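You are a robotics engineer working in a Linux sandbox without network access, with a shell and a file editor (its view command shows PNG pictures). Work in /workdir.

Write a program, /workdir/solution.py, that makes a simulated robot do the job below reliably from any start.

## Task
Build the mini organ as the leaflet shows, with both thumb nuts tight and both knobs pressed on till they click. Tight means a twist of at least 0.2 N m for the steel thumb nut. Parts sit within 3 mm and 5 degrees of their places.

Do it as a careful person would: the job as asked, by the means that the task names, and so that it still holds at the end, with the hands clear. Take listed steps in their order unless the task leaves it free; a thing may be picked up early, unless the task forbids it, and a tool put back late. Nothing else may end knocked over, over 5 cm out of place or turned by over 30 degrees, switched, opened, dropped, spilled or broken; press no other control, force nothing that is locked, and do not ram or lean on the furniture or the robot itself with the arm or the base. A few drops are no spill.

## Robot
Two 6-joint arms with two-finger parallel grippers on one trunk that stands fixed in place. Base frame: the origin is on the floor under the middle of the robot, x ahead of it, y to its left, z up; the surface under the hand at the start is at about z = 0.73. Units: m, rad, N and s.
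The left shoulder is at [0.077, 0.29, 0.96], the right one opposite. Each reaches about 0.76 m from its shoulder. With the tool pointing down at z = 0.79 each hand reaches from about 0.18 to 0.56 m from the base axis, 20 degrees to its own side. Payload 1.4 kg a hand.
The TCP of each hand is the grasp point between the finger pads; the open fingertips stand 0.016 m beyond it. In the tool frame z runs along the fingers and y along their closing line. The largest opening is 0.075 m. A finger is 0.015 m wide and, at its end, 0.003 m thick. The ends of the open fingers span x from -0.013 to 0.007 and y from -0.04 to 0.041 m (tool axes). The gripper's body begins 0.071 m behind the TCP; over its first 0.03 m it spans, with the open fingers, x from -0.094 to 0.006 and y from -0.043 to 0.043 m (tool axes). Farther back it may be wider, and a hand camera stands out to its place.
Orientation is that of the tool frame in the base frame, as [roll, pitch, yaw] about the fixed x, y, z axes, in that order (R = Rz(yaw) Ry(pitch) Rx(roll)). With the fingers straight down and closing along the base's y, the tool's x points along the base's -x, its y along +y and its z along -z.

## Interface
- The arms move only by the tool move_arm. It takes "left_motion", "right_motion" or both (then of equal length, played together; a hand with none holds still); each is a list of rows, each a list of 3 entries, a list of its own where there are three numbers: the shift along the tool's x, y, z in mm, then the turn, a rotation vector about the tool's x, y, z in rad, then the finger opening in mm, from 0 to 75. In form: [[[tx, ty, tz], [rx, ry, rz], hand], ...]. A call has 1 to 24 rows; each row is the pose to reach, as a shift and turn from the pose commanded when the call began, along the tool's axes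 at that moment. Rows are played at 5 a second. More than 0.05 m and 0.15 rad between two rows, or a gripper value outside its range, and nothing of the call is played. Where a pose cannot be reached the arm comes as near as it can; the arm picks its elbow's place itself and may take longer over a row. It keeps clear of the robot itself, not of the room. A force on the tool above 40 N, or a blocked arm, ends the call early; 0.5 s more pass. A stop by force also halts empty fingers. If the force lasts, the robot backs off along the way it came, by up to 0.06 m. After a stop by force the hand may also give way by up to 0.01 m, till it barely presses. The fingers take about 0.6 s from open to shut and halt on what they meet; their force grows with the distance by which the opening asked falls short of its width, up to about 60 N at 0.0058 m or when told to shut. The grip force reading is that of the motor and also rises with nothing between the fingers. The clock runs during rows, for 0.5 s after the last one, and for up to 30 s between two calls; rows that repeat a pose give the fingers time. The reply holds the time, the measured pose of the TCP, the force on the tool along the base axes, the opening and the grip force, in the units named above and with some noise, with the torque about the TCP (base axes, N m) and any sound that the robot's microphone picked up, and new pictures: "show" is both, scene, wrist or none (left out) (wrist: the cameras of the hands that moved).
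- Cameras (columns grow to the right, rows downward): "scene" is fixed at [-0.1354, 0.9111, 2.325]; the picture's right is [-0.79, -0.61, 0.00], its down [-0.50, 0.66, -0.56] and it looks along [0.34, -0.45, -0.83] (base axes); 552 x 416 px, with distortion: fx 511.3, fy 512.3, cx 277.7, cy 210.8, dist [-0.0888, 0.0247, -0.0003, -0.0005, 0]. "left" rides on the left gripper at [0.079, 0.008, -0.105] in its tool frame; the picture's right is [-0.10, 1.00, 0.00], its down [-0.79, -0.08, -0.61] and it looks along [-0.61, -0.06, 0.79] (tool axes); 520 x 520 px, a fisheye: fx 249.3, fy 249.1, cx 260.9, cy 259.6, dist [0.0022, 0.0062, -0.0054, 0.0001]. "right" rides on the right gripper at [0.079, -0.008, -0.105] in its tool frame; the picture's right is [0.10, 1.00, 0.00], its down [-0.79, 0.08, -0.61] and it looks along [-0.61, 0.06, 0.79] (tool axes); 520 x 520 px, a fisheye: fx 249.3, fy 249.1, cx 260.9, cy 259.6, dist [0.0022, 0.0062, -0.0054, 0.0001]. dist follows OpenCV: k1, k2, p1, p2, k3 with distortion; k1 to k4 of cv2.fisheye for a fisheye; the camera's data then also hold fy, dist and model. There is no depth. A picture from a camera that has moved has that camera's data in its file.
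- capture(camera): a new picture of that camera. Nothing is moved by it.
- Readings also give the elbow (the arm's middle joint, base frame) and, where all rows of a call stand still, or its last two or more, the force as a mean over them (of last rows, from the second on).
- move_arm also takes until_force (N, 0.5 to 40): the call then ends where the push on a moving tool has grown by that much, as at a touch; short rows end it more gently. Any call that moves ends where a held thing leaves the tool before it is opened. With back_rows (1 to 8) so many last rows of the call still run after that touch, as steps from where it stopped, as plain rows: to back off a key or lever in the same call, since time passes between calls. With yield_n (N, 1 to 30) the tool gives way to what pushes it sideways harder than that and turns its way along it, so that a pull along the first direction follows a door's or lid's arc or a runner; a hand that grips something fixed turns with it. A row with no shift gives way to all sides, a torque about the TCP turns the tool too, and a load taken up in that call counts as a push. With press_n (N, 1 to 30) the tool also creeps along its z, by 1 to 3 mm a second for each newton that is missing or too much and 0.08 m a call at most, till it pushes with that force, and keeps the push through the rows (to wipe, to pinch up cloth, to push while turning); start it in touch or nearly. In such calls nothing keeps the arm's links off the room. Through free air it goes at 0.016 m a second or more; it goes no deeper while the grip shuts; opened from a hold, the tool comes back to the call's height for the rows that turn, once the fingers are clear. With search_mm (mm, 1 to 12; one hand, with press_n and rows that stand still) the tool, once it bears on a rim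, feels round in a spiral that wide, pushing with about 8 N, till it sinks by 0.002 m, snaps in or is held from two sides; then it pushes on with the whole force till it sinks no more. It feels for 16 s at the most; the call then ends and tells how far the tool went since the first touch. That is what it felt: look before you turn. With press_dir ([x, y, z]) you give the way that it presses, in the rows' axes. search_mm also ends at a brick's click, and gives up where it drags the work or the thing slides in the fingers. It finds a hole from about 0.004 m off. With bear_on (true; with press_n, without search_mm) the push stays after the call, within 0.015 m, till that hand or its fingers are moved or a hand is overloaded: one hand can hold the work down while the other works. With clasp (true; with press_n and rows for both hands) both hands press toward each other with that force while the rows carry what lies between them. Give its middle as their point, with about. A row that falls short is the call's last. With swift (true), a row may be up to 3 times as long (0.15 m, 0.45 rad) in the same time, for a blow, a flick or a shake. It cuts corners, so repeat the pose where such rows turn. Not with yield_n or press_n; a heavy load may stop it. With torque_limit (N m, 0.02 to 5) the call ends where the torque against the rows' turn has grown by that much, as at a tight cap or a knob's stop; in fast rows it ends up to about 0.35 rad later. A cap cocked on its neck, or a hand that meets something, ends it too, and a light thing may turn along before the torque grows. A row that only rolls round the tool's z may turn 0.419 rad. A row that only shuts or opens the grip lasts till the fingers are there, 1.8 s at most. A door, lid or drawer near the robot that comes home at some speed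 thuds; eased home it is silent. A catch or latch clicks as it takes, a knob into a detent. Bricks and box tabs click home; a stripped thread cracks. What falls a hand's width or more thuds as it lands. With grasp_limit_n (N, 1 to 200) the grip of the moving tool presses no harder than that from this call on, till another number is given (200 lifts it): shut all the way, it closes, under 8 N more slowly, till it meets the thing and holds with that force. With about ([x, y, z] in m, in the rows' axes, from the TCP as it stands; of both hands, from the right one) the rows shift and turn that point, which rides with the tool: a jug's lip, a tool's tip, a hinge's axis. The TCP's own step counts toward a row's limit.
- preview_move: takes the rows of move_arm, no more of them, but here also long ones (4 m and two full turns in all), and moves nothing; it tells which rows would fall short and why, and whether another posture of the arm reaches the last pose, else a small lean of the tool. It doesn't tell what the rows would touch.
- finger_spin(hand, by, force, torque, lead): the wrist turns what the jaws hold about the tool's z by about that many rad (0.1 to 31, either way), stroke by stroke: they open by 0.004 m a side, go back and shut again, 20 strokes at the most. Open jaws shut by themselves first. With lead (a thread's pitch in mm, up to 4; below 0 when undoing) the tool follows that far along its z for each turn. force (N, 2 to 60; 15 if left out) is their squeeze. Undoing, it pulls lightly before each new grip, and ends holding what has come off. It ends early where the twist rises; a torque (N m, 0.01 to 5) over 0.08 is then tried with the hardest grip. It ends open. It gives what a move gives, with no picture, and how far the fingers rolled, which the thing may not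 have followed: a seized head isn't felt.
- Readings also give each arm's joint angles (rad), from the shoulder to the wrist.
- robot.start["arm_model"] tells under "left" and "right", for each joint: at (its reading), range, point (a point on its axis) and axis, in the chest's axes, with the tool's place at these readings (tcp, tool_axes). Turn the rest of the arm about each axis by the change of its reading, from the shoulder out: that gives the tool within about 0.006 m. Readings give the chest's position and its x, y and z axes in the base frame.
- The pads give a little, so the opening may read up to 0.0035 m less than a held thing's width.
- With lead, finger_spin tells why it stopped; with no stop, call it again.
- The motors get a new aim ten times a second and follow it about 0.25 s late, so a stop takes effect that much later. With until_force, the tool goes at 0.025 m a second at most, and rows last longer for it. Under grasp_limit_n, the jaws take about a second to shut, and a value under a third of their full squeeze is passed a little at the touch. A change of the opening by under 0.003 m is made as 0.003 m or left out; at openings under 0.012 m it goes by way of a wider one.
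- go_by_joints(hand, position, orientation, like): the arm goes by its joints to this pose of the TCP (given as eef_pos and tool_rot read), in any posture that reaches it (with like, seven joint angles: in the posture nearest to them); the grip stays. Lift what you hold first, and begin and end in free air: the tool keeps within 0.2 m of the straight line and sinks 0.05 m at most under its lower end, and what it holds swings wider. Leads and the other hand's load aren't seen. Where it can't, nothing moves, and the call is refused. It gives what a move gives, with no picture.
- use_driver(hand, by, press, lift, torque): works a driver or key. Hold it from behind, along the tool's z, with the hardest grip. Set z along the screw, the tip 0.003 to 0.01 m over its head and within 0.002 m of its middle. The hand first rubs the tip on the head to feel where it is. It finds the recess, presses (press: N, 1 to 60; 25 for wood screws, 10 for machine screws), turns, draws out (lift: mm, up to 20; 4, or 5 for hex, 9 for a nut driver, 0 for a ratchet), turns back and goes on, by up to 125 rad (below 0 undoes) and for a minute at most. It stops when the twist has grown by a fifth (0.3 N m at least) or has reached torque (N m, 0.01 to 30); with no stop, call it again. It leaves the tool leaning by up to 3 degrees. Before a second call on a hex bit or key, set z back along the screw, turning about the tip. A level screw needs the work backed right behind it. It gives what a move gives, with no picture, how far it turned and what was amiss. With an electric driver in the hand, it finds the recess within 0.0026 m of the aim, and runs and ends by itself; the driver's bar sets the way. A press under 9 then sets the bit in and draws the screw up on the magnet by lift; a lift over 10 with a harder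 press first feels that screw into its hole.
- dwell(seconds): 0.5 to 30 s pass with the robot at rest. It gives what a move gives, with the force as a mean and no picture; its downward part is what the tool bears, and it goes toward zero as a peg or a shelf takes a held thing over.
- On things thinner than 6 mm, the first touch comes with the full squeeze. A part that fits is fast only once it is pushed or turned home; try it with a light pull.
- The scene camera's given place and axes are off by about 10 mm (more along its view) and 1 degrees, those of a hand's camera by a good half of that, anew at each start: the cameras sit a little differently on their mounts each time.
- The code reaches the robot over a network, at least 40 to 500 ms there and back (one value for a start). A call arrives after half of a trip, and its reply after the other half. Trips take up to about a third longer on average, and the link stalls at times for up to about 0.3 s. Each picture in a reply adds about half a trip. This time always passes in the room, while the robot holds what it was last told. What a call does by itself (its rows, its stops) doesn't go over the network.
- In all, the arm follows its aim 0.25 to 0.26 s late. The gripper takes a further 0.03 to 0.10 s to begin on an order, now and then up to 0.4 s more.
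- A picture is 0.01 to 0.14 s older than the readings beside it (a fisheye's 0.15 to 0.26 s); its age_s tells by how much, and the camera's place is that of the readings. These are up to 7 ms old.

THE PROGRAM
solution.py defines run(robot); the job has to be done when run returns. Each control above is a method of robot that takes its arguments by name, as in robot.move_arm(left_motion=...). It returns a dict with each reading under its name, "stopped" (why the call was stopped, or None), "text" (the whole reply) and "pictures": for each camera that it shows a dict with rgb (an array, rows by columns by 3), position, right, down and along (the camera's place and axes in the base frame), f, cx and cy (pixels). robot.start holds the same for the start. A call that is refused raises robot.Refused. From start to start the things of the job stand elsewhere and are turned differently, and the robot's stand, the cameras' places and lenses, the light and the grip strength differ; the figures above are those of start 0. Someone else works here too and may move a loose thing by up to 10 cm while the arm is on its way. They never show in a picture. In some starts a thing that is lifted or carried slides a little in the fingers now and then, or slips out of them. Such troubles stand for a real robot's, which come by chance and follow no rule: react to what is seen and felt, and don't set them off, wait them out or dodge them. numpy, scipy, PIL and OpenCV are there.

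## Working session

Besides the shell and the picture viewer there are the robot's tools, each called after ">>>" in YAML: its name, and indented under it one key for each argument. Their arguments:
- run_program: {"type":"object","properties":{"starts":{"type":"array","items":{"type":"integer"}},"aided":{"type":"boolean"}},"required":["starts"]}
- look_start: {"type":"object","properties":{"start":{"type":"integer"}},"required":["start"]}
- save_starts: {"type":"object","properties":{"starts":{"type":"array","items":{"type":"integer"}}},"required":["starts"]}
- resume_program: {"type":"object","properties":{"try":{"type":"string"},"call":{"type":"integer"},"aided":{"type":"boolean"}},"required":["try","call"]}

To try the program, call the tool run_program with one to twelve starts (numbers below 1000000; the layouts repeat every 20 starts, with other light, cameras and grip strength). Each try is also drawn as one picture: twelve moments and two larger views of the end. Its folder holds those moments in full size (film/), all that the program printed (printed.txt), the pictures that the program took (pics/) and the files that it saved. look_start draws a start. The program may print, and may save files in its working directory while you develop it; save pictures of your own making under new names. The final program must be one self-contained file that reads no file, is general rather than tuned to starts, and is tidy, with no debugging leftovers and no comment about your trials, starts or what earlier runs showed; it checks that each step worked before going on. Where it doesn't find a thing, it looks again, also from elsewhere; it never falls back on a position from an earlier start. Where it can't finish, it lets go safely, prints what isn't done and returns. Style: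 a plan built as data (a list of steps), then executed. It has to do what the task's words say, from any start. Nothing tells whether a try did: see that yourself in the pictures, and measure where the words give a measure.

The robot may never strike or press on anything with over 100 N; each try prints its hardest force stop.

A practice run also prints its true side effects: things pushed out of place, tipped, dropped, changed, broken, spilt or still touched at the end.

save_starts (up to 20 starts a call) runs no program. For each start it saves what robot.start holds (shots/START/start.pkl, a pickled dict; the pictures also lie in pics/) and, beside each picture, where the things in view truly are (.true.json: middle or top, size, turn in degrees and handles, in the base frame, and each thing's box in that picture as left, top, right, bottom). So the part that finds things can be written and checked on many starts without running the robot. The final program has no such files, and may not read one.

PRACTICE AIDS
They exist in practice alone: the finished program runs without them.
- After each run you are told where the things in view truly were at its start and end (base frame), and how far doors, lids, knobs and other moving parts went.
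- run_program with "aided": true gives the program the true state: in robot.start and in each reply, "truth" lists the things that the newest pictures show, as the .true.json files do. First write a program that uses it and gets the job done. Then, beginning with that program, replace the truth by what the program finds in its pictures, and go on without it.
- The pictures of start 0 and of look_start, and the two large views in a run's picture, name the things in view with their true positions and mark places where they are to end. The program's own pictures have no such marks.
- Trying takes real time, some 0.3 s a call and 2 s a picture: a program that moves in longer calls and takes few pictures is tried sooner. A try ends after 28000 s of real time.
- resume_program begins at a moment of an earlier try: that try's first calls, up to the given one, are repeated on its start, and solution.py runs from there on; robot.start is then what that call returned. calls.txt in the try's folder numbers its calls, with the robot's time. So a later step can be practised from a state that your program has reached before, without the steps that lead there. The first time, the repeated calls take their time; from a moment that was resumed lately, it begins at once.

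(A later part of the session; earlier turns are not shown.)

```bash
cd /workdir; wc -l src/*; cat src/00_head* src/10_geometry* src/20_things*
```

```text
    15 src/00_head.py
   208 src/10_geometry.py
   161 src/20_things.py
   306 src/30_view.py
   215 src/40_belief.py
   366 src/50_scene.py
   205 src/60_motion.py
   296 src/70_grasps.py
   102 src/80_worker.py
   139 src/85_handling.py
   290 src/88_building.py
    46 src/90_plan.py
  2349 total
"""Builds the mini organ with two arms, guided by the cameras on the hands.

All lengths are millimetres and all angles radians. The frame of the case, which every fitted part
shares, has x away from the player, y to the left and z up.
"""
import itertools
from collections import Counter, namedtuple
from functools import lru_cache

import cv2
import numpy as np
from scipy.linalg import block_diag
from scipy.spatial import ConvexHull
from scipy.spatial.transform import Rotation

# ---------------------------------------------------------------- poses (4 x 4 matrices, millimetres)

DEG = np.pi / 180
UP = np.array([0., 0., 1.])


def rot(vector):
    return cv2.Rodrigues(np.array(vector, float))[0]


def rotvec(matrix):
    return Rotation.from_matrix(matrix[:3, :3]).as_rotvec()


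def pose(place=(0, 0, 0), axes=None):
    out = np.eye(4)
    out[:3, 3] = place
    if axes is not None:
        out[:3, :3] = axes[:3, :3]
    return out


def shift(x=0., y=0., z=0.):
    return pose((x, y, z))


def turn(x=0., y=0., z=0.):
    return pose(axes=rot((x, y, z)))


def inverse(frame):
    return pose(-frame[:3, :3].T @ frame[:3, 3], frame[:3, :3].T)


def apply(frame, points):
    return np.asarray(points, float) @ frame[:3, :3].T + frame[:3, 3]


def nudged(frame, step):
    """The frame after a shift and turn (six numbers) along its own axes."""
    return frame @ pose(step[:3], rot(step[3:]))


def offset(frame, other):
    """The shift and turn, along the frame's own axes, that lead to the other frame."""
    between = inverse(frame) @ other
    return np.r_[between[:3, 3], rotvec(between)]


def blend(frame, other, share):
    return nudged(frame, offset(frame, other) * share)


def unit(vectors):
    vectors = np.asarray(vectors, float)
    return vectors / (np.linalg.norm(vectors, axis=-1, keepdims=True) + 1e-12)


def length(vector):
    return float(np.linalg.norm(vector))


def wrapped(angle):
    return (angle + np.pi) % (2 * np.pi) - np.pi


def steps_between(start, end, longest):
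    return np.linspace(start, end, 2 + int(abs(end - start) / longest))[1:]


def heading(frame):
    return float(np.arctan2(frame[1, 0], frame[0, 0]))


def lean(frame):
    return float(np.arccos(np.clip(frame[2, 2], -1, 1)))


def flat(x, y, z, yaw):
    return shift(x, y, z) @ turn(z=yaw)


def pointing(yaw, pitch):
    """The tool's axes with its fingers down, leaning forward by the pitch, and its camera looking along the yaw."""
    return turn(z=yaw) @ turn(y=np.pi - pitch)


def carrier(frame):
    """The 6 x 6 matrix that takes a small shift and turn from the frame's axes to the outer ones."""
    axes = frame[:3, :3]
    return np.block([[axes, np.cross(frame[:3, 3], axes.T).T], [np.zeros((3, 3)), axes]])


def spread(shifts, turns):
    """Standard deviations of a pose, given in millimetres and degrees."""
    return np.r_[np.broadcast_to(shifts, 3), np.broadcast_to(turns, 3) * DEG]


# ---------------------------------------------------------------- shapes

class Solid:
    """A convex piece of a thing: its planes, and its edges with the normals on both sides."""

    def __init__(self, corners, paint, traced=True):
        self.corners = np.array(corners, float)
        self.paint, self.traced = paint, traced
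        hull = ConvexHull(self.corners)
        self.planes = np.unique(np.round(hull.equations, 5), axis=0)
        self.edges = []
        for i, others in enumerate(hull.neighbors):
            for j in others[others > i]:
                first, second = hull.equations[i, :3], hull.equations[j, :3]
                if first @ second < 0.9999:
                    ends = sorted(set(hull.simplices[i]) & set(hull.simplices[j]))
                    self.edges.append((*self.corners[ends], first, second))

    def moved(self, frame):
        return Solid(apply(frame, self.corners), self.paint, self.traced)

    def distance(self, points):
        """How far the points lie outside, at least; below zero inside."""
        return (self.planes[:, :3] @ points.T + self.planes[:, 3:]).max(0)

    def entry(self, eye, points, swell):
        """The share of the way from the eye to each point at which the swollen solid is met."""
        at_eye = self.planes[:, :3] @ eye + self.planes[:, 3] - swell
        rate = self.planes[:, :3] @ (points - eye).T + 1e-12
        share = -at_eye[:, None] / rate
        enter = np.where(rate < 0, share, 0).max(0)
        leave = np.where(rate > 0, share, np.inf).min(0)
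        return np.where(enter < leave, enter, np.inf)

    def edge_samples(self, spacing):
        """Rows of a point on an edge, the edge's direction and the two normals."""
        start, end, first, second = np.array(self.edges).transpose(1, 0, 2)
        counts = np.round(np.linalg.norm(end - start, axis=1) / spacing).clip(1).astype(int)
        edge = np.repeat(np.arange(len(counts)), counts)
        share = np.concatenate([(np.arange(count) + 0.5) / count for count in counts])[:, None]
        return np.c_[start[edge] + share * (end - start)[edge], unit(end - start)[edge], first[edge], second[edge]]


def box(xs, ys, zs, paint, traced=True):
    return Solid(list(itertools.product(xs, ys, zs)), paint, traced)


def post(x, y, rings, paint, sides=20, traced=True):
    """An upright round solid, given by rings of (height, radius)."""
    angles = np.arange(sides) * 2 * np.pi / sides
    wider = 1 + (np.pi / sides) ** 2 / 3
    return Solid([(x + wider * r * np.cos(a), y + wider * r * np.sin(a), z)
                  for z, r in rings for a in angles], paint, traced)


def hole(x, y, z, radius):
    """The mouth of a hole in a top face or, at height zero, in the underside."""
    outward = 1 if z else -1
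    return post(x, y, [(z - 0.4 * outward, radius), (z + 0.01 * outward, radius)], 'hole', 8)


class Shape:
    """A thing made of convex solids, with sample points along its edges."""

    def __init__(self, solids, spacing=3.):
        self.solids = solids
        self.corners = np.vstack([solid.corners for solid in solids])
        self.low, self.high = self.corners.min(0), self.corners.max(0)
        self.middle, self.radius = (self.low + self.high) / 2, length(self.high - self.low) / 2
        self.bounds = box(*zip(self.low, self.high), None)
        self.paints = np.array([solid.paint for solid in solids] + ['air'], object)
        samples = [self.creases(solid, solid.edge_samples(spacing)) for solid in solids]
        self.owner = np.repeat(np.arange(len(solids)), [len(rows) for rows in samples])
        self.points, self.along, self.first, self.second = np.split(np.vstack(samples), 4, axis=1)
        self.traced = np.array([solid.traced for solid in solids])[self.owner]
        self.sharp = (self.first * self.second).sum(1) < 0.75

    def creases(self, solid, rows):
        """The rows without those where another solid of the same paint carries a face on beyond the edge."""
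        for other in self.solids:
            if other is not solid and other.paint == solid.paint:
                for side in (0.2, -0.2):
                    rows = rows[other.distance(rows[:, :3] + side * unit(rows[:, 6:9] - rows[:, 9:])) > 0]
        return rows

    def distance(self, points):
        return np.min([solid.distance(points) for solid in self.solids], axis=0)

    def entries(self, eye, points, swell=0.):
        return np.array([solid.entry(eye, points, swell) for solid in self.solids])

    def hides(self, eye, points, swell):
        hidden = self.bounds.entry(eye, points, swell) < 1
        if hidden.any():
            hidden[hidden] = self.entries(eye, points[hidden], swell).min(0) < 1
        return hidden

    def paints_seen(self, eye, points):
        """The paint that each line of sight meets first, or 'air'."""
        entries = self.entries(eye, points)
        return self.paints[np.where(np.isfinite(entries.min(0)), entries.argmin(0), -1)]

    def edges_seen(self, eye):
        """The numbers of the samples that show from the eye."""
        sight = eye - self.points
        one, two = (sight * self.first).sum(1) > 0, (sight * self.second).sum(1) > 0
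        index = np.flatnonzero(self.traced & ((one != two) | (one & two & self.sharp)))
        return index[~self.hides(eye, self.points[index], -0.1)]


# ---------------------------------------------------------------- the things of the job

MAT_TOP, MAT_THICKNESS = 738., 8.
CHEST_FRONT, CHEST_SIDE, CHEST_BOTTOM, CHEST_TOP = 160., 430., 800., 860.
FINGER_TIP = 16.
KEY_PITCH = 23.5
WHITE_PLACES = [82.25 - KEY_PITCH * number for number in range(8)]
BLACK_PLACES = [70.5, 47., 0., -23.5, -47.]
STUD_X, STUD_Y = 61.2, 106.
SHAFT_X, SHAFT_Y = 72., 35.

# How far the tail of each white key is cut back on the left and on the right.
TAIL_CUTS = {'C/F key': (0, 5.7), 'D/G/A key': (5.7, 5.7), 'E/B key': (5.7, 0), 'high C key': (0, 0)}


def case_shape():
    across = (-94.5, 94.5)
    solids = [box((-92, 92), across, (4.5, 12), 'orange'), box((37, 51), across, (12, 20), 'felt'),
              box((-92, -86), across, (12, 24), 'red'), box((86, 92), across, (12, 42.6), None),
              box((-70, 70), (-90, 90), (0, 4.5), None, False)]
    for side in (1, -1):
        cheek = (side * 94.5, side * 117.7)
        solids += [box((31, 92), cheek, (4.5, 42.8), 'brown'), box((-91.8, 31), cheek, (4.5, 34.5), 'brown'),
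                   post(STUD_X, side * STUD_Y, [(42.8, 2.8), (62, 2.8)], None, 8),
                   post(SHAFT_X, side * 66, [(12, 5), (15, 5)], None, 8)]
        solids += [box((x - 1.5, x + 1.5), (side * 70.4, side * 94.5), (12, 15), None) for x in (-38.3, -19.7)]
    return Shape(solids, 4.)


def pin_rows():
    return [box((x - 1.7, x + 1.7), ys, (12, top), None) for x, ys, top in ((44, (-84, 84), 41), (-10, (-49, 72), 30), (-66, (-84, 84), 30))]


def white_key_shape(left, right):
    return Shape([box((-70, -25.2), (-11.15, 11.15), (0, 16), 'white'),
                  box((-25.2, 70), (right - 11.15, 11.15 - left), (0, 16), 'white'), hole(58.1, 0, 16, 2.05)])


def black_key_shape():
    cap = [(x, y, z) for x, z in ((-46.5, 16), (20.5, 16), (-41.1, 26.8), (20.5, 26.8)) for y in (5.1, -5.1)]
    return Shape([box((-46.5, 46.5), (-5.1, 5.1), (0, 16), 'black'), Solid(cap, 'black'), hole(34.7, 0, 16, 2)], 2.)


def board_shape():
    solids = [box((-11, 11), (-75, 75), (0, 1.3), 'green'), box((-6.8, 6.8), (-11.9, 11.9), (1.3, 14), 'black')]
    for y in (SHAFT_Y, -SHAFT_Y):
        solids += [box((-8, 8), (y - 8, y + 8), (1.3, 23), None), post(0, y, [(23, 2.9), (49.5, 2.9)], None, 8)]
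    return Shape(solids)


def cover_shape():
    holes = [hole(x, side * y, 12, radius) for x, y, radius in ((0, STUD_Y, 3.3), (11, SHAFT_Y, 4.1)) for side in (1, -1)]
    return Shape([box((-29.2, 29.3), (-117.8, 117.8), (0, 12), 'red')] + holes, 4.)


def nut_shape():
    """Only its top is traced, since its flanks mirror whatever lies around."""
    return Shape([post(0, 0, [(0, 6), (3, 6)], None, 8, False), post(0, 0, [(3, 12), (13.95, 12)], None, 16, False),
                  post(0, 0, [(13.95, 12.1), (14, 12.1)], 'grey', 32), hole(0, 0, 14, 3.05)])


def finger_solids(gap, tip):
    """Both fingers in the tool's frame, from levels of z, the range of x and the range of y beyond the gap."""
    levels = ((tip, 6.5, -5.6, -0.1, 2.65), (-12.5, 6, -28.4, 0.7, 7.4), (-53, 6.1, -66.4, 3.45, 23.8), (-62.3, 6.1, -66.4, 3.45, 23.8))
    return [Solid([(x, sign * (gap / 2 + y), level[0]) for level in pair for x in level[1:3] for y in level[3:]], 'finger')
            for sign in (1, -1) for pair in zip(levels, levels[1:])]


@lru_cache(maxsize=None)
def finger_shape(gap, side):
    """What a hand's camera sees of that hand: the fingers and the rack that drives one of them."""
    return Shape(finger_solids(gap, 13) + [box((-30, 6.1), (side * (gap / 2 - 33.5), side * (gap / 2 + 24)), (-74, -63), None, False),
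                                           box((-70, -22), (-46, 46), (-103, -63), None, False)], 2.)


@lru_cache(maxsize=None)
def gripper_shape(gap):
    """All of a hand that could run into something."""
    heels = Solid([(x, side * (gap / 2 + y), z) for x, y, z in ((-44, 10, -28), (-44, 24, -63), (-95, 24, -63)) for side in (1, -1)], None)
    body, camera = box((-95, 7), (-50, 50), (-150, -63), None), box((58, 100), (-28, 28), (-128, -88), None)
    return Shape(finger_solids(gap, FINGER_TIP) + [heels, body, camera], 4.)


SHAPES = {
    'case': case_shape(),
    'board': board_shape(),
    'strip': Shape([box((-6.9, 6.9), (-92.5, 92.5), (0, 6), 'blue')]),
    **{kind: white_key_shape(*cuts) for kind, cuts in TAIL_CUTS.items()},
    'black key': black_key_shape(),
    'cover': cover_shape(),
    'nut': nut_shape(),
    'knob': Shape([post(0, 0, [(0, 10.75), (15.8, 10.75)], 'white', 32), post(0, 0, [(15.4, 7.7), (15.81, 7.7)], 'grey')]),
}
WHITE_KEYS = tuple(TAIL_CUTS)
KEYS = (*WHITE_KEYS, 'black key')
ROUND = ('nut', 'knob')


def toppled_frame(part, down):
    """The pose of a part that lies on the side that faces one way, in a level frame under it."""
    corners, weight = SHAPES[part].corners, np.array([0, 0, 8.])
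    planes = ConvexHull(corners).equations
    side = planes[np.argmin(planes[:, :3] @ down / (planes[:, :3] @ weight + planes[:, 3])), :3] if part in KEYS else down
    axes = turn(*unit(np.cross(UP, side)) * np.arccos(-side[2]))
    axes = turn(z=-heading(axes)) @ axes
    return shift(*-apply(axes, weight)[:2], -apply(axes, corners)[:, 2].min()) @ axes


def toppled_solids(part):
    """A part as it shows on its side: the underside is in sight, and the faces of round parts lie in shade."""
    if part == 'nut':
        crest = [(r * np.sin(angle), r * np.cos(angle)) for r in (12.2, 6.1) for angle in np.linspace(-1.1, 1.1, 7)]
        return [post(0, 0, [(0, 6), (3, 6)], None, 8, False), post(0, 0, [(3, 12), (14, 12)], None, 16, False), hole(0, 0, 0, 3), hole(0, 0, 14, 3),
                Solid([(x, y, z) for x, y in crest[:7] for z in (2.9, 14.1)], 'ribbed'), Solid([(x, y, z) for x, y in crest[7:] for z in (-0.1, 3)], 'ribbed')]
    if part == 'knob':
        return [post(0, 0, [(0.05, 10.75), (15.75, 10.75)], 'white', 32), post(0, 0, [(0, 10.6), (15.8, 10.6)], None, 16, False), hole(0, 0, 0, 3)]
    return SHAPES[part].solids + [hole(x, 0, 0, 2) for x in ((58.1, -51.9) if part in WHITE_KEYS else (34.7, -19.3))]


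def upturned_solids(part):
    """A round part as it shows when it stands upside down."""
    if part == 'knob':
        return [post(0, 0, [(0, 10.75), (15.8, 10.75)], 'white', 32), hole(0, 0, 15.8, 3.05)]
    return [post(0, 0, [(0, 12), (10.95, 12)], None, 16, False), post(0, 0, [(10.95, 12.1), (11, 12.1)], 'grey', 32),
            post(0, 0, [(11, 6), (14, 6)], 'grey', 16, False), hole(0, 0, 14, 3.05)]


# A part that lies on its side or upside down is a kind of thing of its own, which one turn makes another kind.
Toppled = namedtuple('Toppled', 'part frame turned')
TOPPLED = {f'{part} on its {name}': Toppled(part, toppled_frame(part, np.array([0, way, 0])), part)
           for parts, name, way in ((KEYS, 'left side', 1), (KEYS, 'right side', -1), (ROUND, 'side', -1)) for part in parts}
SHAPES.update({kind: Shape([solid.moved(frame) for solid in toppled_solids(part)], 1.5 if part in ROUND else 3.)
               for kind, (part, frame, _) in TOPPLED.items()})
UPTURNED = {part: f'{part} upside down' for part in ROUND}
TOPPLED.update({kind: Toppled(part, shift(z=SHAPES[part].high[2]) @ turn(np.pi), f'{part} on its side') for part, kind in UPTURNED.items()})
SHAPES.update({kind: Shape(upturned_solids(part)) for part, kind in UPTURNED.items()})
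PART_OF = {kind: TOPPLED[kind].part if kind in TOPPLED else kind for kind in SHAPES}
OBSTACLES = {**SHAPES, 'case': Shape(SHAPES['case'].solids + pin_rows(), 4.)}

PARTS = Counter({'board': 1, 'strip': 1, 'C/F key': 2, 'D/G/A key': 3, 'E/B key': 2, 'high C key': 1, 'black key': 5,
                 'cover': 1, 'nut': 2, 'knob': 2})

# How things are first noticed: the kinds that look alike, a paint, the heights at which it shows, the x and y
# ranges that it fills, how far outside of these the ground should show, and how much of it.
Patch = namedtuple('Patch', 'kinds paint heights xs ys margin ground')
PATCHES = [
    Patch(('case',), 'orange', (12,), (-84, 35), (-92, 92), 35, 0),
    Patch(('cover',), 'red', (2, 12), (-28, 28), (-116, 116), 8, 0.4),
    Patch(WHITE_KEYS, 'pale', (5, 16), (-68, 68), (-4, 4), 13, 0.55),
    Patch(('strip',), 'blue', (6,), (-5, 5), (-90, 90), 9, 0.5),
    Patch(('board',), 'green', (1,), (-9, 9), (-73, 73), 7, 0.4),
    Patch(('black key',), 'black', (22,), (-44, 44), (-3, 3), 10, 0.5),
    Patch(('black key',), 'black', (8,), (-44, 44), (-9, 9), 10, 0.5),
    Patch(ROUND, 'pale', (12,), (-6, 6), (-6, 6), 12, 0.65),
]


def look_alikes(part):
    return next(patch.kinds for patch in PATCHES if part in patch.kinds)
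```

```bash
cd /workdir; cat src/30_view* src/40_belief*
```

```text
# ---------------------------------------------------------------- pictures

# Each paint: the two ends of its range of tints (log of red and of blue over green, less the mat's), the
# width of that range, and its lowest and highest brightness (log, less that of the mat nearby).
PAINTS = {
    'mat': ((0, 0), (0.02, 0.01), 0.035, -0.4, 0.5),
    'table': ((0.27, -0.1), (0.38, -0.18), 0.035, -1., 1.),
    'seam': ((0.1, -0.03), (0.22, -0.08), 0.035, -1., 0.4),
    'brown': ((0.45, -0.04), (0.54, -0.17), 0.035, -1.5, 0.5),
    'orange': ((0.6, -0.27), (0.65, -0.48), 0.045, -1.5, 0.7),
    'felt': ((0.6, 0.1), (0.75, 0.1), 0.06, -1.5, 0.5),
    'red': ((0.9, 0.08), (1.35, 0.03), 0.08, -1.5, 0.3),
    'green': ((-0.22, -0.15), (-0.6, -0.35), 0.05, -1., 0.5),
    'blue': ((0.1, 0.27), (0.14, 0.24), 0.035, -0.4, 1.),
    'white': ((0.19, 0.02), (0.26, 0.08), 0.035, 0., 1.5),
    'steel': ((0.2, 0.15), (0.23, 0.18), 0.035, 0., 1.5),
    'black': ((0.1, 0.07), (0.26, 0.18), 0.04, -2., -0.1),
}
PICTURE_RIM = 272
CHEST_CORNERS = [(x, y * (CHEST_SIDE + 25), CHEST_TOP) for x, y in ((-100, 1), (CHEST_FRONT + 8, 1), (CHEST_FRONT + 8, -1), (-100, -1))]
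CHEST_RIM = np.vstack([np.linspace(CHEST_CORNERS[n - 1], CHEST_CORNERS[n], 120) for n in range(4)])


class Balance:
    """A camera's colour cast, as the tint of the mat in the picture that has shown most of it."""

    def __init__(self):
        self.tint, self.share = np.float32([-0.22, -0.15]), 0.01

    def correct(self, red, blue):
        tints, tint = np.c_[red[::4, ::4].ravel(), blue[::4, ::4].ravel()], self.tint
        for width in (0.12, 0.08, 0.05):
            near = np.linalg.norm(tints - tint, axis=1) < width
            tint = np.median(tints[near], axis=0) if near.any() else tint
        if near.mean() > self.share and tint[0] < -0.14:
            self.tint, self.share = tint, near.mean()
        return red - self.tint[0], blue - self.tint[1]


class View:
    """One picture of a hand's fisheye camera, with its edges and the chance of each paint at each pixel."""

    def __init__(self, picture, balance, camera):
        self.lens, self.balance = picture, balance
        rgb = picture['rgb'].astype(np.float32)
        self.grey = rgb.mean(2)
        self.open = self.open_pixels(camera)
        smooth = cv2.GaussianBlur(2.5 * rgb - 1.5 * self.grey[..., None], (0, 0), 0.6)
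        self.slopes = [cv2.Sobel(smooth, -1, *order, scale=1 / 8) for order in ((1, 0), (0, 1))]
        self.grain = float(np.median(np.linalg.norm(self.slopes[0][40:300:3, 100:420:3], axis=2)))
        self.chances = self.paint_chances(cv2.GaussianBlur(rgb, (0, 0), 1.) + 8)

    def open_pixels(self, camera):
        """A mask of the pixels that lie inside the picture's rim and do not show the robot's chest."""
        mask = np.zeros_like(self.grey)
        cv2.circle(mask, (round(self.lens['cx']), round(self.lens['cy'])), PICTURE_RIM, 1, -1)
        cv2.rectangle(mask, (0, 0, *mask.shape[::-1]), 0, 8)
        if camera[2, 3] > CHEST_TOP + 10:
            cv2.fillPoly(mask, [self.project(apply(inverse(camera), CHEST_RIM)).astype(np.int32)], 0)
        return mask

    def paint_chances(self, rgb):
        red, green, blue = cv2.split(np.log(rgb))
        red, blue = self.balance.correct(red - green, blue - green)
        mat = (red ** 2 + blue ** 2 < 0.07 ** 2) & (rgb[..., 1] > 30)
        usual = np.median(green[mat][::7]) if mat.mean() > 0.015 else np.float32(4.3)
        sums = cv2.resize(np.dstack([mat * (green - usual), mat]), None, fx=1 / 8, fy=1 / 8, interpolation=cv2.INTER_AREA)
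        sums = cv2.GaussianBlur(sums, (0, 0), 2.5)
        bright = green - usual - cv2.resize(sums[..., 0] / (sums[..., 1] + 0.02), green.shape[::-1])
        noise = (0.6 * self.grain / rgb[..., 1]) ** 2
        chances = {}
        for paint, ((red0, blue0), (red1, blue1), width, darkest, brightest) in PAINTS.items():
            u, v, du, dv = red - red0, blue - blue0, red1 - red0, blue1 - blue0
            share = ((u * du + v * dv) / (du * du + dv * dv)).clip(0, 1)
            away = ((u - share * du) ** 2 + (v - share * dv) ** 2) / (width ** 2 + noise)
            away += ((bright - bright.clip(darkest, brightest)) / 0.2) ** 2
            chances[paint] = np.square(np.square(1 / (1 + away / 8)))
        total = sum(chances.values()) + 0.02
        chances = {paint: chance / total for paint, chance in chances.items()}
        chances['grey'] = chances['black'] + chances['steel'] + chances['white']
        chances['finger'] = chances['grey'] * (green < usual + 0.15)
        chances['black'] += chances['steel'] * (bright < 0.25) + chances['mat'] * (-2 * bright - 0.3).clip(0, 0.6)
        chances['felt'] += chances['red']
        chances['ribbed'] = chances['grey'] * (0.2 + 7 * self.ripple()).clip(0, 1)
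        chances['pale'] = chances['white'] * (bright > 0.3) + chances['steel'] * (bright > -0.1)
        chances['white'] += chances['steel'] * (bright > 0.45)
        chances['ground'] = chances['mat'] + chances['seam'] + chances['table'] + chances['brown']
        chances['brown'] += (chances['orange'] + chances['table']) / 2
        return chances

    def ripple(self):
        """How deep the fine stripes are at each pixel, where they fill an area."""
        grey, square = np.log(cv2.GaussianBlur(self.grey, (0, 0), 0.6) + 8), np.ones((5, 5), np.uint8)
        depth = cv2.morphologyEx(grey, cv2.MORPH_CLOSE, square) - cv2.morphologyEx(grey, cv2.MORPH_OPEN, square)
        return cv2.medianBlur(depth, 5)

    def project(self, points):
        """The pixels of points that are given in the camera's frame."""
        off_axis = np.hypot(points[..., 0], points[..., 1]) + 1e-9
        angle = np.arctan2(off_axis, points[..., 2]).clip(0, 1.6)
        scale = angle * np.polyval([*self.lens['dist'][::-1], 1], angle * angle) / off_axis
        return np.stack([self.lens['cx'] + self.lens['f'] * scale * points[..., 0],
                         self.lens['cy'] + self.lens['fy'] * scale * points[..., 1]], -1)

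    def holds(self, pixels):
        pixels = pixels.astype(int).clip(0, np.array(self.open.shape[::-1]) - 1)
        return self.open[pixels[..., 1], pixels[..., 0]] > 0

    @staticmethod
    def read(image, pixels, method=cv2.INTER_LINEAR):
        """The image's values at a table of pixels."""
        return cv2.remap(image, pixels.astype(np.float32), None, method)

    def edges_near(self, pixels, normals, reach):
        """For each search line, where edges cross it and how clear they are (0 to 1), at every half pixel."""
        steps = np.arange(-reach - 0.5, reach + 0.6, 0.5)
        lines = pixels[:, None] + normals[:, None] * steps[:, None]
        along_u, along_v = (self.read(slope, lines, cv2.INTER_CUBIC) for slope in self.slopes)
        u, v = normals.T[:, :, None, None].astype(np.float32)
        across = np.linalg.norm(along_u * u + along_v * v, axis=2)
        askew = np.linalg.norm(along_u * v - along_v * u, axis=2)[:, 1:-1]
        before, here, after = across[:, :-2], across[:, 1:-1], across[:, 2:]
        strength = (here - askew - self.grain).clip(0) * ((here > before) & (here >= after))
        clear = strength / (strength + 1 + self.grain) * np.sqrt(here / (here.max(1, keepdims=True) + 1e-6))
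        places = steps[1:-1] + (0.25 * (before - after) / np.minimum(before - 2 * here + after, -1e-6)).clip(-0.5, 0.5)
        return places, clear


class Match:
    """A shape laid over a picture and moved till it fits. Poses are given in the camera's frame.

    `doubt` is the covariance of the expected pose, and `covers` lists the shapes and poses that may hide it.
    """

    MOST_SAMPLES = 400

    def __init__(self, view, shape, expected, doubt, covers):
        self.view, self.shape, self.expected, self.doubt = view, shape, expected, doubt
        sight = unit(apply(expected, shape.middle))
        self.covers = [(other, inverse(frame)) for other, frame in covers
                       if length(np.cross(apply(frame, other.middle), sight)) < shape.radius + other.radius]
        self.pose, self.firmness = expected, np.linalg.inv(doubt)
        self.random = np.random.default_rng(0)
        self.edges = self.paint = self.clear = self.holes = 0.
        self.information = np.zeros((6, 6))
        self.pick_samples()

    @property
    def eye(self):
        return inverse(self.pose)[:3, 3]

    @property
    def step(self):
        return offset(self.expected, self.pose)

    @property
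    def surprise(self):
        return float(np.sqrt(self.step @ self.firmness @ self.step))

    @property
    def score(self):
        return self.edges + 0.5 * self.paint + 0.5 * self.clear + 0.15 * self.holes

    @property
    def detail(self):
        """How good a view this is: near, steep and unhindered."""
        return self.shown ** 2 * np.sqrt(abs(unit(self.eye)[2])) / max(length(self.eye), 170)

    @property
    def ends(self):
        """How well the worse end of a long shape was found."""
        across, place = abs(self.shape.along[self.index, 0]) < 0.5, self.shape.points[self.index, 0] / self.shape.high[0]
        return min(self.hits[end].sum() / (end.sum() + 1) for end in (across & (place > 0.8), across & (place < -0.8)))

    def in_sight(self, points):
        points = apply(self.pose, points)
        seen = self.view.holds(self.view.project(points))
        for shape, back in self.covers:
            seen[seen] = ~shape.hides(back[:3, 3], apply(back, points[seen]), 0.5)
        return seen

    def pick_samples(self):
        index = self.shape.edges_seen(self.eye)
        seen = self.in_sight(self.shape.points[index])
        self.shown, self.index = seen.mean(), index[seen]
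        if len(self.index) > self.MOST_SAMPLES:
            self.index = self.index[np.linspace(0, len(self.index) - 1, self.MOST_SAMPLES).astype(int)]
        self.visible = len(self.index) >= 16 and self.shown > 0.12

    def motion(self, points):
        """The pixels of the points, and how these move with each of the six numbers of the pose."""
        seen = apply(self.pose, points)
        pixels = self.view.project(seen)
        shifts = (self.view.project(seen[:, None] + 0.01 * self.pose[:3, :3].T) - pixels[:, None]).transpose(0, 2, 1) / 0.01
        return pixels, np.concatenate([shifts, np.cross(points[:, None], shifts)], axis=2)

    def search_lines(self):
        pixels, motion = self.motion(self.shape.points[self.index])
        along = unit(np.einsum('nij,nj->ni', motion[..., :3], self.shape.along[self.index]))
        normals = along[:, ::-1] * (-1, 1)
        return pixels, normals, np.einsum('ni,nij->nj', normals, motion)

    def probes(self, nearest, farthest):
        """Points so many pixels to both sides of the edges: (points, paint, whether it should show there)."""
        points = self.shape.points[self.index]
        sight = points - self.eye
        aside = unit(np.cross(sight, self.shape.along[self.index])) * np.linalg.norm(sight, axis=1)[:, None]
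        aside *= self.random.uniform(nearest, farthest, (len(points), 1)) / self.view.lens['f']
        points = np.vstack([points + aside, points - aside])
        met = self.shape.paints_seen(self.eye, points)
        paints = np.where(met == 'air', np.tile(self.shape.paints[self.shape.owner[self.index]], 2), met)
        keep = np.array([paint in self.view.chances for paint in paints]) & self.in_sight(points)
        return points[keep], paints[keep], met[keep] != 'air'

    def agreement(self, pixels, paints, inside):
        """How well each probe agrees with the picture, for a table of pixels with a column for each."""
        chance = np.zeros(pixels.shape[:2], np.float32)
        for paint in set(paints):
            chance[:, paints == paint] = self.view.read(self.view.chances[paint], pixels[:, paints == paint])
        return np.where(inside, chance, 1 - chance)

    def fit_paint(self, blur, share):
        """A random search for the pose at which the paints agree best."""
        points, paints, inside = self.probes(1, min(2 + blur, 8))
        if len(points) < 12:
            return
        few = self.random.permutation(len(points))[:150]
        pixels, motion = self.motion(points[few])
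        start = self.step
        mean, doubt = np.zeros(6), self.doubt * 1.5 * share
        for _ in range(4 + int(np.log2(blur))):
            steps = self.random.multivariate_normal(mean, doubt, 250, method='cholesky')
            moved = pixels + (steps @ motion.reshape(-1, 6).T).reshape(len(steps), -1, 2)
            score = self.agreement(moved, paints[few], inside[few]).mean(1)
            score -= 0.002 * ((start + steps) @ self.firmness * (start + steps)).sum(1)
            best = steps[np.argsort(score)[-20:]]
            mean, doubt = best[-8:].mean(0), 0.85 * np.cov(best.T) + 0.15 * doubt
        self.pose = nudged(self.pose, mean)
        self.pick_samples()

    def fit_edges(self, reach):
        """Moves the shape onto the edges that lie within so many pixels."""
        pixels, normals, motion = self.search_lines()
        places, clear = self.view.edges_near(pixels, normals, reach)
        rows, start, step = np.arange(len(pixels)), self.step, np.zeros(6)
        for width in reach * np.array([0.6, 0.45, 0.35, 0.3]):
            weights = clear / (1 + ((places - (motion @ step)[:, None]) / width) ** 2) ** 2
            best = weights.argmax(1)
            weighted = motion.T * weights[rows, best] * min(1, 40 / len(rows)) / (width / 2) ** 2
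            self.information = weighted @ motion
            step = np.linalg.solve(self.information + self.firmness, weighted @ places[rows, best] - self.firmness @ start)
        self.hits = ((clear / 0.5).clip(0, 1) * np.exp(-(places - (motion @ step)[:, None]) ** 2 / 1.3)).max(1)
        self.edges = float(self.hits.mean())
        self.pose = nudged(self.pose, step)

    def hole_darkness(self):
        """How plainly the holes are darker than their rims: a half if none is in sight, one for a single dark hole."""
        total = 0.5
        for solid in self.shape.solids:
            middle = solid.corners.mean(0)
            sight = unit(self.eye - middle)
            if (solid.paint == 'hole' and abs(sight[np.ptp(solid.corners, axis=0).argmin()]) > 0.2
                    and self.in_sight([middle])[0] and not self.shape.hides(self.eye, (middle + 3 * sight)[None], 0)[0]):
                points = np.vstack([middle, middle + 1.8 * (solid.corners - middle)])
                greys = self.view.read(self.view.grey, self.view.project(apply(self.pose, points))[None])[0]
                total += np.clip(4 - 4 * greys[0] / (np.median(greys[1:]) + 1), 0, 1) - 0.5
        return np.clip(total, 0, 1.5)

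    def chance_at(self, paint, points):
        return self.view.read(self.view.chances[paint], self.view.project(apply(self.pose, points))[None])[0]

    def ground(self):
        """How much of what shows around the shape is mat or table."""
        points, _, inside = self.probes(4, 10)
        return (self.chance_at('ground', points) * ~inside).sum() / max(1, (~inside).sum())

    def slide(self):
        """The shift along its length at which a shape covers its paint best, which its long edges cannot tell."""
        body, reach = self.shape.solids[0], 70
        axis, half = np.eye(3)[self.shape.high.argmax()], round(self.shape.radius) + 15 + reach
        points = body.corners.mean(0) * (1 - axis) + np.outer(range(-half, half + 1), axis)
        expected, seen = self.shape.paints_seen(self.eye, points) == body.paint, self.in_sight(points)
        chance = self.chance_at(body.paint, points)
        level = np.percentile(np.r_[0.5, chance[expected & seen]], 75)
        gains = np.correlate((chance / (level + 0.01) - 0.5).clip(-0.5, 0.5) * seen, expected[reach:-reach], 'valid')
        gains -= gains[reach] + 0.15 * abs(np.arange(-reach, reach + 1))
        return axis * (gains.argmax() - reach) * (gains.max() > 2)

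    def fit(self):
        if self.visible:
            motion = self.search_lines()[2]
            blur = float(np.sqrt(np.percentile((motion @ self.doubt * motion).sum(1), 90)))
            for share, least in ((1, 1.5), (0.6, 12), (0.4, 16)):
                if blur > least and self.visible:
                    self.fit_paint(blur * share, share)
        if self.visible:
            for reach in (5, 3, 2, 2):
                self.fit_edges(reach)
            points, paints, inside = self.probes(1.5, 4)
            if inside.any():
                agreed = self.agreement(self.view.project(apply(self.pose, points))[None], paints, inside)[0]
                self.paint, self.clear = agreed[inside].mean(), agreed[~inside].sum() / max(1, (~inside).sum())
            self.holes = self.hole_darkness()
        return self


# ---------------------------------------------------------------- the arms' joints

class Chain:
    """The six joints of one arm: a yaw, three pitches, a sideways tilt and a roll."""

    USED = [0, 1, 3, 4, 5, 6]

    def __init__(self, start, name):
        model = start['arm_model'][name]
        chest = pose(np.array(start['chest position']) * 1000, Rotation.from_matrix(np.array(start['chest axes']).T).as_matrix())
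        self.home = np.array(model['at'])[self.USED]
        self.limits = np.array(model['range'])[self.USED]
        self.points = apply(chest, np.array(model['point'])[self.USED] * 1000)
        self.axes = unit(np.array(model['axis'])[self.USED] @ chest[:3, :3].T)
        self.tool = chest @ pose(np.array(model['tcp']) * 1000, Rotation.from_matrix(np.array(model['tool_axes']).T).as_matrix())
        self.centre = self.points[5] + self.axes[5] * ((self.points[4] - self.points[5]) @ self.axes[5])

    def forward(self, joints):
        """The tool's pose, and for each joint a point on its axis and the axis."""
        frame, points, axes = np.eye(4), [], []
        for point, axis, angle in zip(self.points, self.axes, joints - self.home):
            points.append(apply(frame, point))
            axes.append(frame[:3, :3] @ axis)
            turned = rot(axis * angle)
            frame = frame @ pose(point - turned @ point, turned)
        return frame @ self.tool, np.array(points), np.array(axes)

    def solve(self, tools):
        """The joint angles for a stack of tool poses, with the elbow up, or straight if they are too far."""
        def angle_about(axis, start, end):
            return np.arctan2(np.cross(start, end) @ axis, (start * end).sum(-1) - (start @ axis) * (end @ axis))

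        def turned(axis, angles, vectors):
            return Rotation.from_rotvec(np.outer(angles, axis)).apply(vectors)

        moves = np.reshape(tools, (-1, 4, 4)) @ inverse(self.tool)
        base, shoulder, elbow, wrist, centre = *self.points[:4], self.centre
        yaw, pitch, _, _, tilt, roll = self.axes
        centres = moves[:, :3, :3] @ centre + moves[:, :3, 3]
        swing = angle_about(yaw, centre - base, centres - base)
        rolls = turned(yaw, -swing, moves[:, :3, :3] @ roll)
        tilts = unit(np.cross(pitch, rolls)) * np.sign(np.cross(pitch, roll) @ tilt)
        bend = angle_about(pitch, tilt, tilts)
        span = turned(yaw, -swing, centres - base) + base - turned(pitch, bend, centre - wrist) - shoulder
        upper, lower = elbow - shoulder, wrist - elbow
        cosine = ((span * span).sum(1) - upper @ upper - lower @ lower) / (2 * length(upper) * length(lower))
        folded = angle_about(pitch, upper, lower)
        fold = np.sign(folded) * np.arccos(cosine.clip(-1, 1)) - folded
        lift = angle_about(pitch, upper + turned(pitch, fold, lower), span)
        sway = angle_about(tilt, roll, turned(pitch, -bend, rolls))
        twist = angle_about(roll, np.einsum('nji,nj->ni', moves[:, :3, :3], turned(yaw, swing, tilts)), tilt)
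        return wrapped(self.home + np.c_[swing, lift, fold, bend - lift - fold, sway, twist])


# ---------------------------------------------------------------- what is known, and how well

class Belief:
    """A Kalman filter over the errors of both arms and the poses of all things."""

    def __init__(self):
        self.doubt, self.members = np.zeros((0, 0)), []

    def enrol(self, member, deviations):
        member.slot = slice(len(self.doubt), len(self.doubt) + len(deviations))
        self.doubt = block_diag(self.doubt, np.diag(deviations ** 2))
        self.members.append(member)

    def dismiss(self, member):
        size = member.slot.stop - member.slot.start
        self.doubt = np.delete(np.delete(self.doubt, member.slot, 0), member.slot, 1)
        for later in self.members[self.members.index(member) + 1:]:
            later.slot = slice(later.slot.start - size, later.slot.stop - size)
        self.members.remove(member)

    def loosen(self, member, deviations, kept=1.):
        """Adds doubt to a member, and keeps only a share of what was known about it."""
        self.doubt[:, member.slot] *= kept
        self.doubt.T[:, member.slot] *= kept
        self.doubt[member.slot, member.slot] += np.diag(deviations ** 2)

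    def widened(self, member, columns):
        matrix = np.zeros((6, len(self.doubt)))
        matrix[:, member.slot] = columns
        return matrix

    def learn(self, link, match, noise):
        """Takes in a match; the link tells how its pose depends on all the errors."""
        doubt = link @ self.doubt @ link.T + noise
        firmness = np.linalg.inv(doubt)
        left = np.linalg.inv(firmness + match.information)
        gain = self.doubt @ link.T @ firmness
        self.update(gain @ left @ (match.firmness + match.information) @ match.step, gain @ (doubt - left) @ gain.T)

    def observe(self, link, surplus, deviations):
        """Takes in that some linked figures are greater than believed by a surplus."""
        gain = self.doubt @ link.T @ np.linalg.inv(link @ self.doubt @ link.T + np.diag(deviations ** 2))
        self.update(gain @ surplus, gain @ link @ self.doubt)

    def update(self, steps, relief):
        self.doubt = (self.doubt - relief + (self.doubt - relief).T) / 2
        for member in self.members:
            member.correct(steps[member.slot])


class Thing:
    """A thing of the job. Its pose is kept in the frame of what carries it: a hand, the case or nothing."""

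    def __init__(self, belief, kind, frame, deviations):
        self.belief, self.kind, self.local, self.parent = belief, kind, frame, None
        self.best_view, self.failed_grasps, self.seen_from = 0., [], []
        belief.enrol(self, deviations)

    @property
    def part(self):
        return PART_OF[self.kind]

    @property
    def shape(self):
        return SHAPES[self.kind]

    @property
    def sure(self):
        """Whether it has been seen from places well apart, which a mere likeness in the background would not be."""
        return length(np.ptp(self.seen_from, axis=0)) > 55

    @property
    def pose(self):
        return self.parent.pose @ self.local if self.parent else self.local

    def correct(self, step):
        self.local = nudged(self.local, step)

    def sway(self):
        """How its pose in the room depends on all the errors."""
        return self.belief.widened(self, carrier(self.pose)) + (self.parent.sway() if self.parent else 0)

    def pass_to(self, parent, local, deviations):
        self.parent, self.local = parent, local
        self.belief.loosen(self, deviations, 0.)


class Hand:
    """Where a hand and its camera truly are: the readings, corrected by what the pictures have taught."""

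    BASE, ZERO, SAG, GEAR, LASH, PLAY, FLANGE, MOUNT = (slice(6 * n, 6 * n + 6) for n in range(8))
    ERRORS = np.r_[spread((20, 2, 2), (0.1, 0.8, 0.35)), np.array([0.3, 0.6, 0.5, 2.6, 1.4, 2.1]) * DEG,
                   np.array([0.01, 0.3, 1.1, 0.9, 0.5, 0.2]) * DEG, np.full(6, 0.002), np.full(6, 0.1 * DEG),
                   np.full(6, 0.1 * DEG), spread((0.7, 0.7, 2), 0.4), spread((3.5, 3.5, 6.5), 0.5)]

    def __init__(self, belief, start, name):
        self.belief, self.name, self.side = belief, name, 1 if name == 'left' else -1
        self.chain, self.balance, self.finger_views = Chain(start, name), Balance(), 0
        self.errors = np.zeros(len(self.ERRORS))
        belief.enrol(self, self.ERRORS)
        self.joints, self.slack = self.chain.home, np.zeros(6)
        self.take_readings(start)
        belief.observe((carrier(inverse(self.pose)) @ self.sway())[:3], np.zeros(3), np.array([2., 4., 4.]))
        picture = start['pictures'][name]
        axes = Rotation.from_matrix(np.array([picture['right'], picture['down'], picture['along']]).T).as_matrix()
        self.given_mount = inverse(self.reading) @ pose(np.array(picture['position']) * 1000, axes)

    def take_readings(self, reply):
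        axes = Rotation.from_euler('xyz', reply[self.name + '_tool_rot']).as_matrix()
        self.reading = pose(np.array(reply[self.name + '_eef_pos']) * 1000, axes)
        self.gap = reply[self.name + '_finger_gap'] * 1000
        joints = np.array(reply[self.name + '_joint angles'])[Chain.USED]
        self.slack = (self.slack + (joints - self.joints) / (0.15 * DEG)).clip(-1, 1)
        kept = np.ones(len(self.errors))
        kept[self.PLAY] = np.exp(-length(joints - self.joints) / 0.3 - 0.05)
        self.errors *= kept
        self.belief.loosen(self, self.ERRORS * np.sqrt(1 - kept ** 2), kept)
        self.joints = joints
        self.correct(0)

    def bending(self, joints):
        """What each kind of joint error adds to the joint angles, for each unit of it."""
        tool, points, axes = self.chain.forward(joints)
        masses = np.vstack([points[2:4], apply(tool, (-44, 0, -110))])
        weights = np.array([[1, 1, 1], [0.4, 0.3, 0.5], [0, 0.4, 0.7], [0, 0, 2], [0, 0, 2], [0, 0, 2]])
        load = (np.cross(axes[:, None], masses - points[:, None])[..., 2] * weights).sum(1) / 300
        return np.array([np.ones(6), load, joints - self.chain.home, self.slack, np.ones(6)])

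    def joint_errors(self, joints):
        return (self.bending(joints) * self.errors[self.ZERO.start:self.PLAY.stop].reshape(-1, 6)).sum(0)

    def corrected(self, reading, joints):
        """The true pose of the tool for a reading."""
        bent = self.chain.forward(joints + self.joint_errors(joints))[0] @ inverse(self.chain.forward(joints)[0])
        return nudged(nudged(np.eye(4), self.errors[self.BASE]) @ bent @ reading, self.errors[self.FLANGE])

    def correct(self, step):
        self.errors += step
        self.pose = self.corrected(self.reading, self.joints)

    @property
    def mount(self):
        return nudged(self.given_mount, self.errors[self.MOUNT])

    @property
    def camera(self):
        return self.pose @ self.mount

    def sway(self):
        """How the tool's pose in the room depends on all the errors."""
        _, points, axes = self.chain.forward(self.joints)
        twists = np.c_[np.cross(points, axes), axes].T
        columns = [np.eye(6), *(twists * row for row in self.bending(self.joints)), carrier(self.pose), np.zeros((6, 6))]
        return self.belief.widened(self, np.hstack(columns))

    def camera_sway(self):
        columns = np.zeros((6, len(self.errors)))
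        columns[:, self.MOUNT] = carrier(self.camera)
        return self.sway() + self.belief.widened(self, columns)
```

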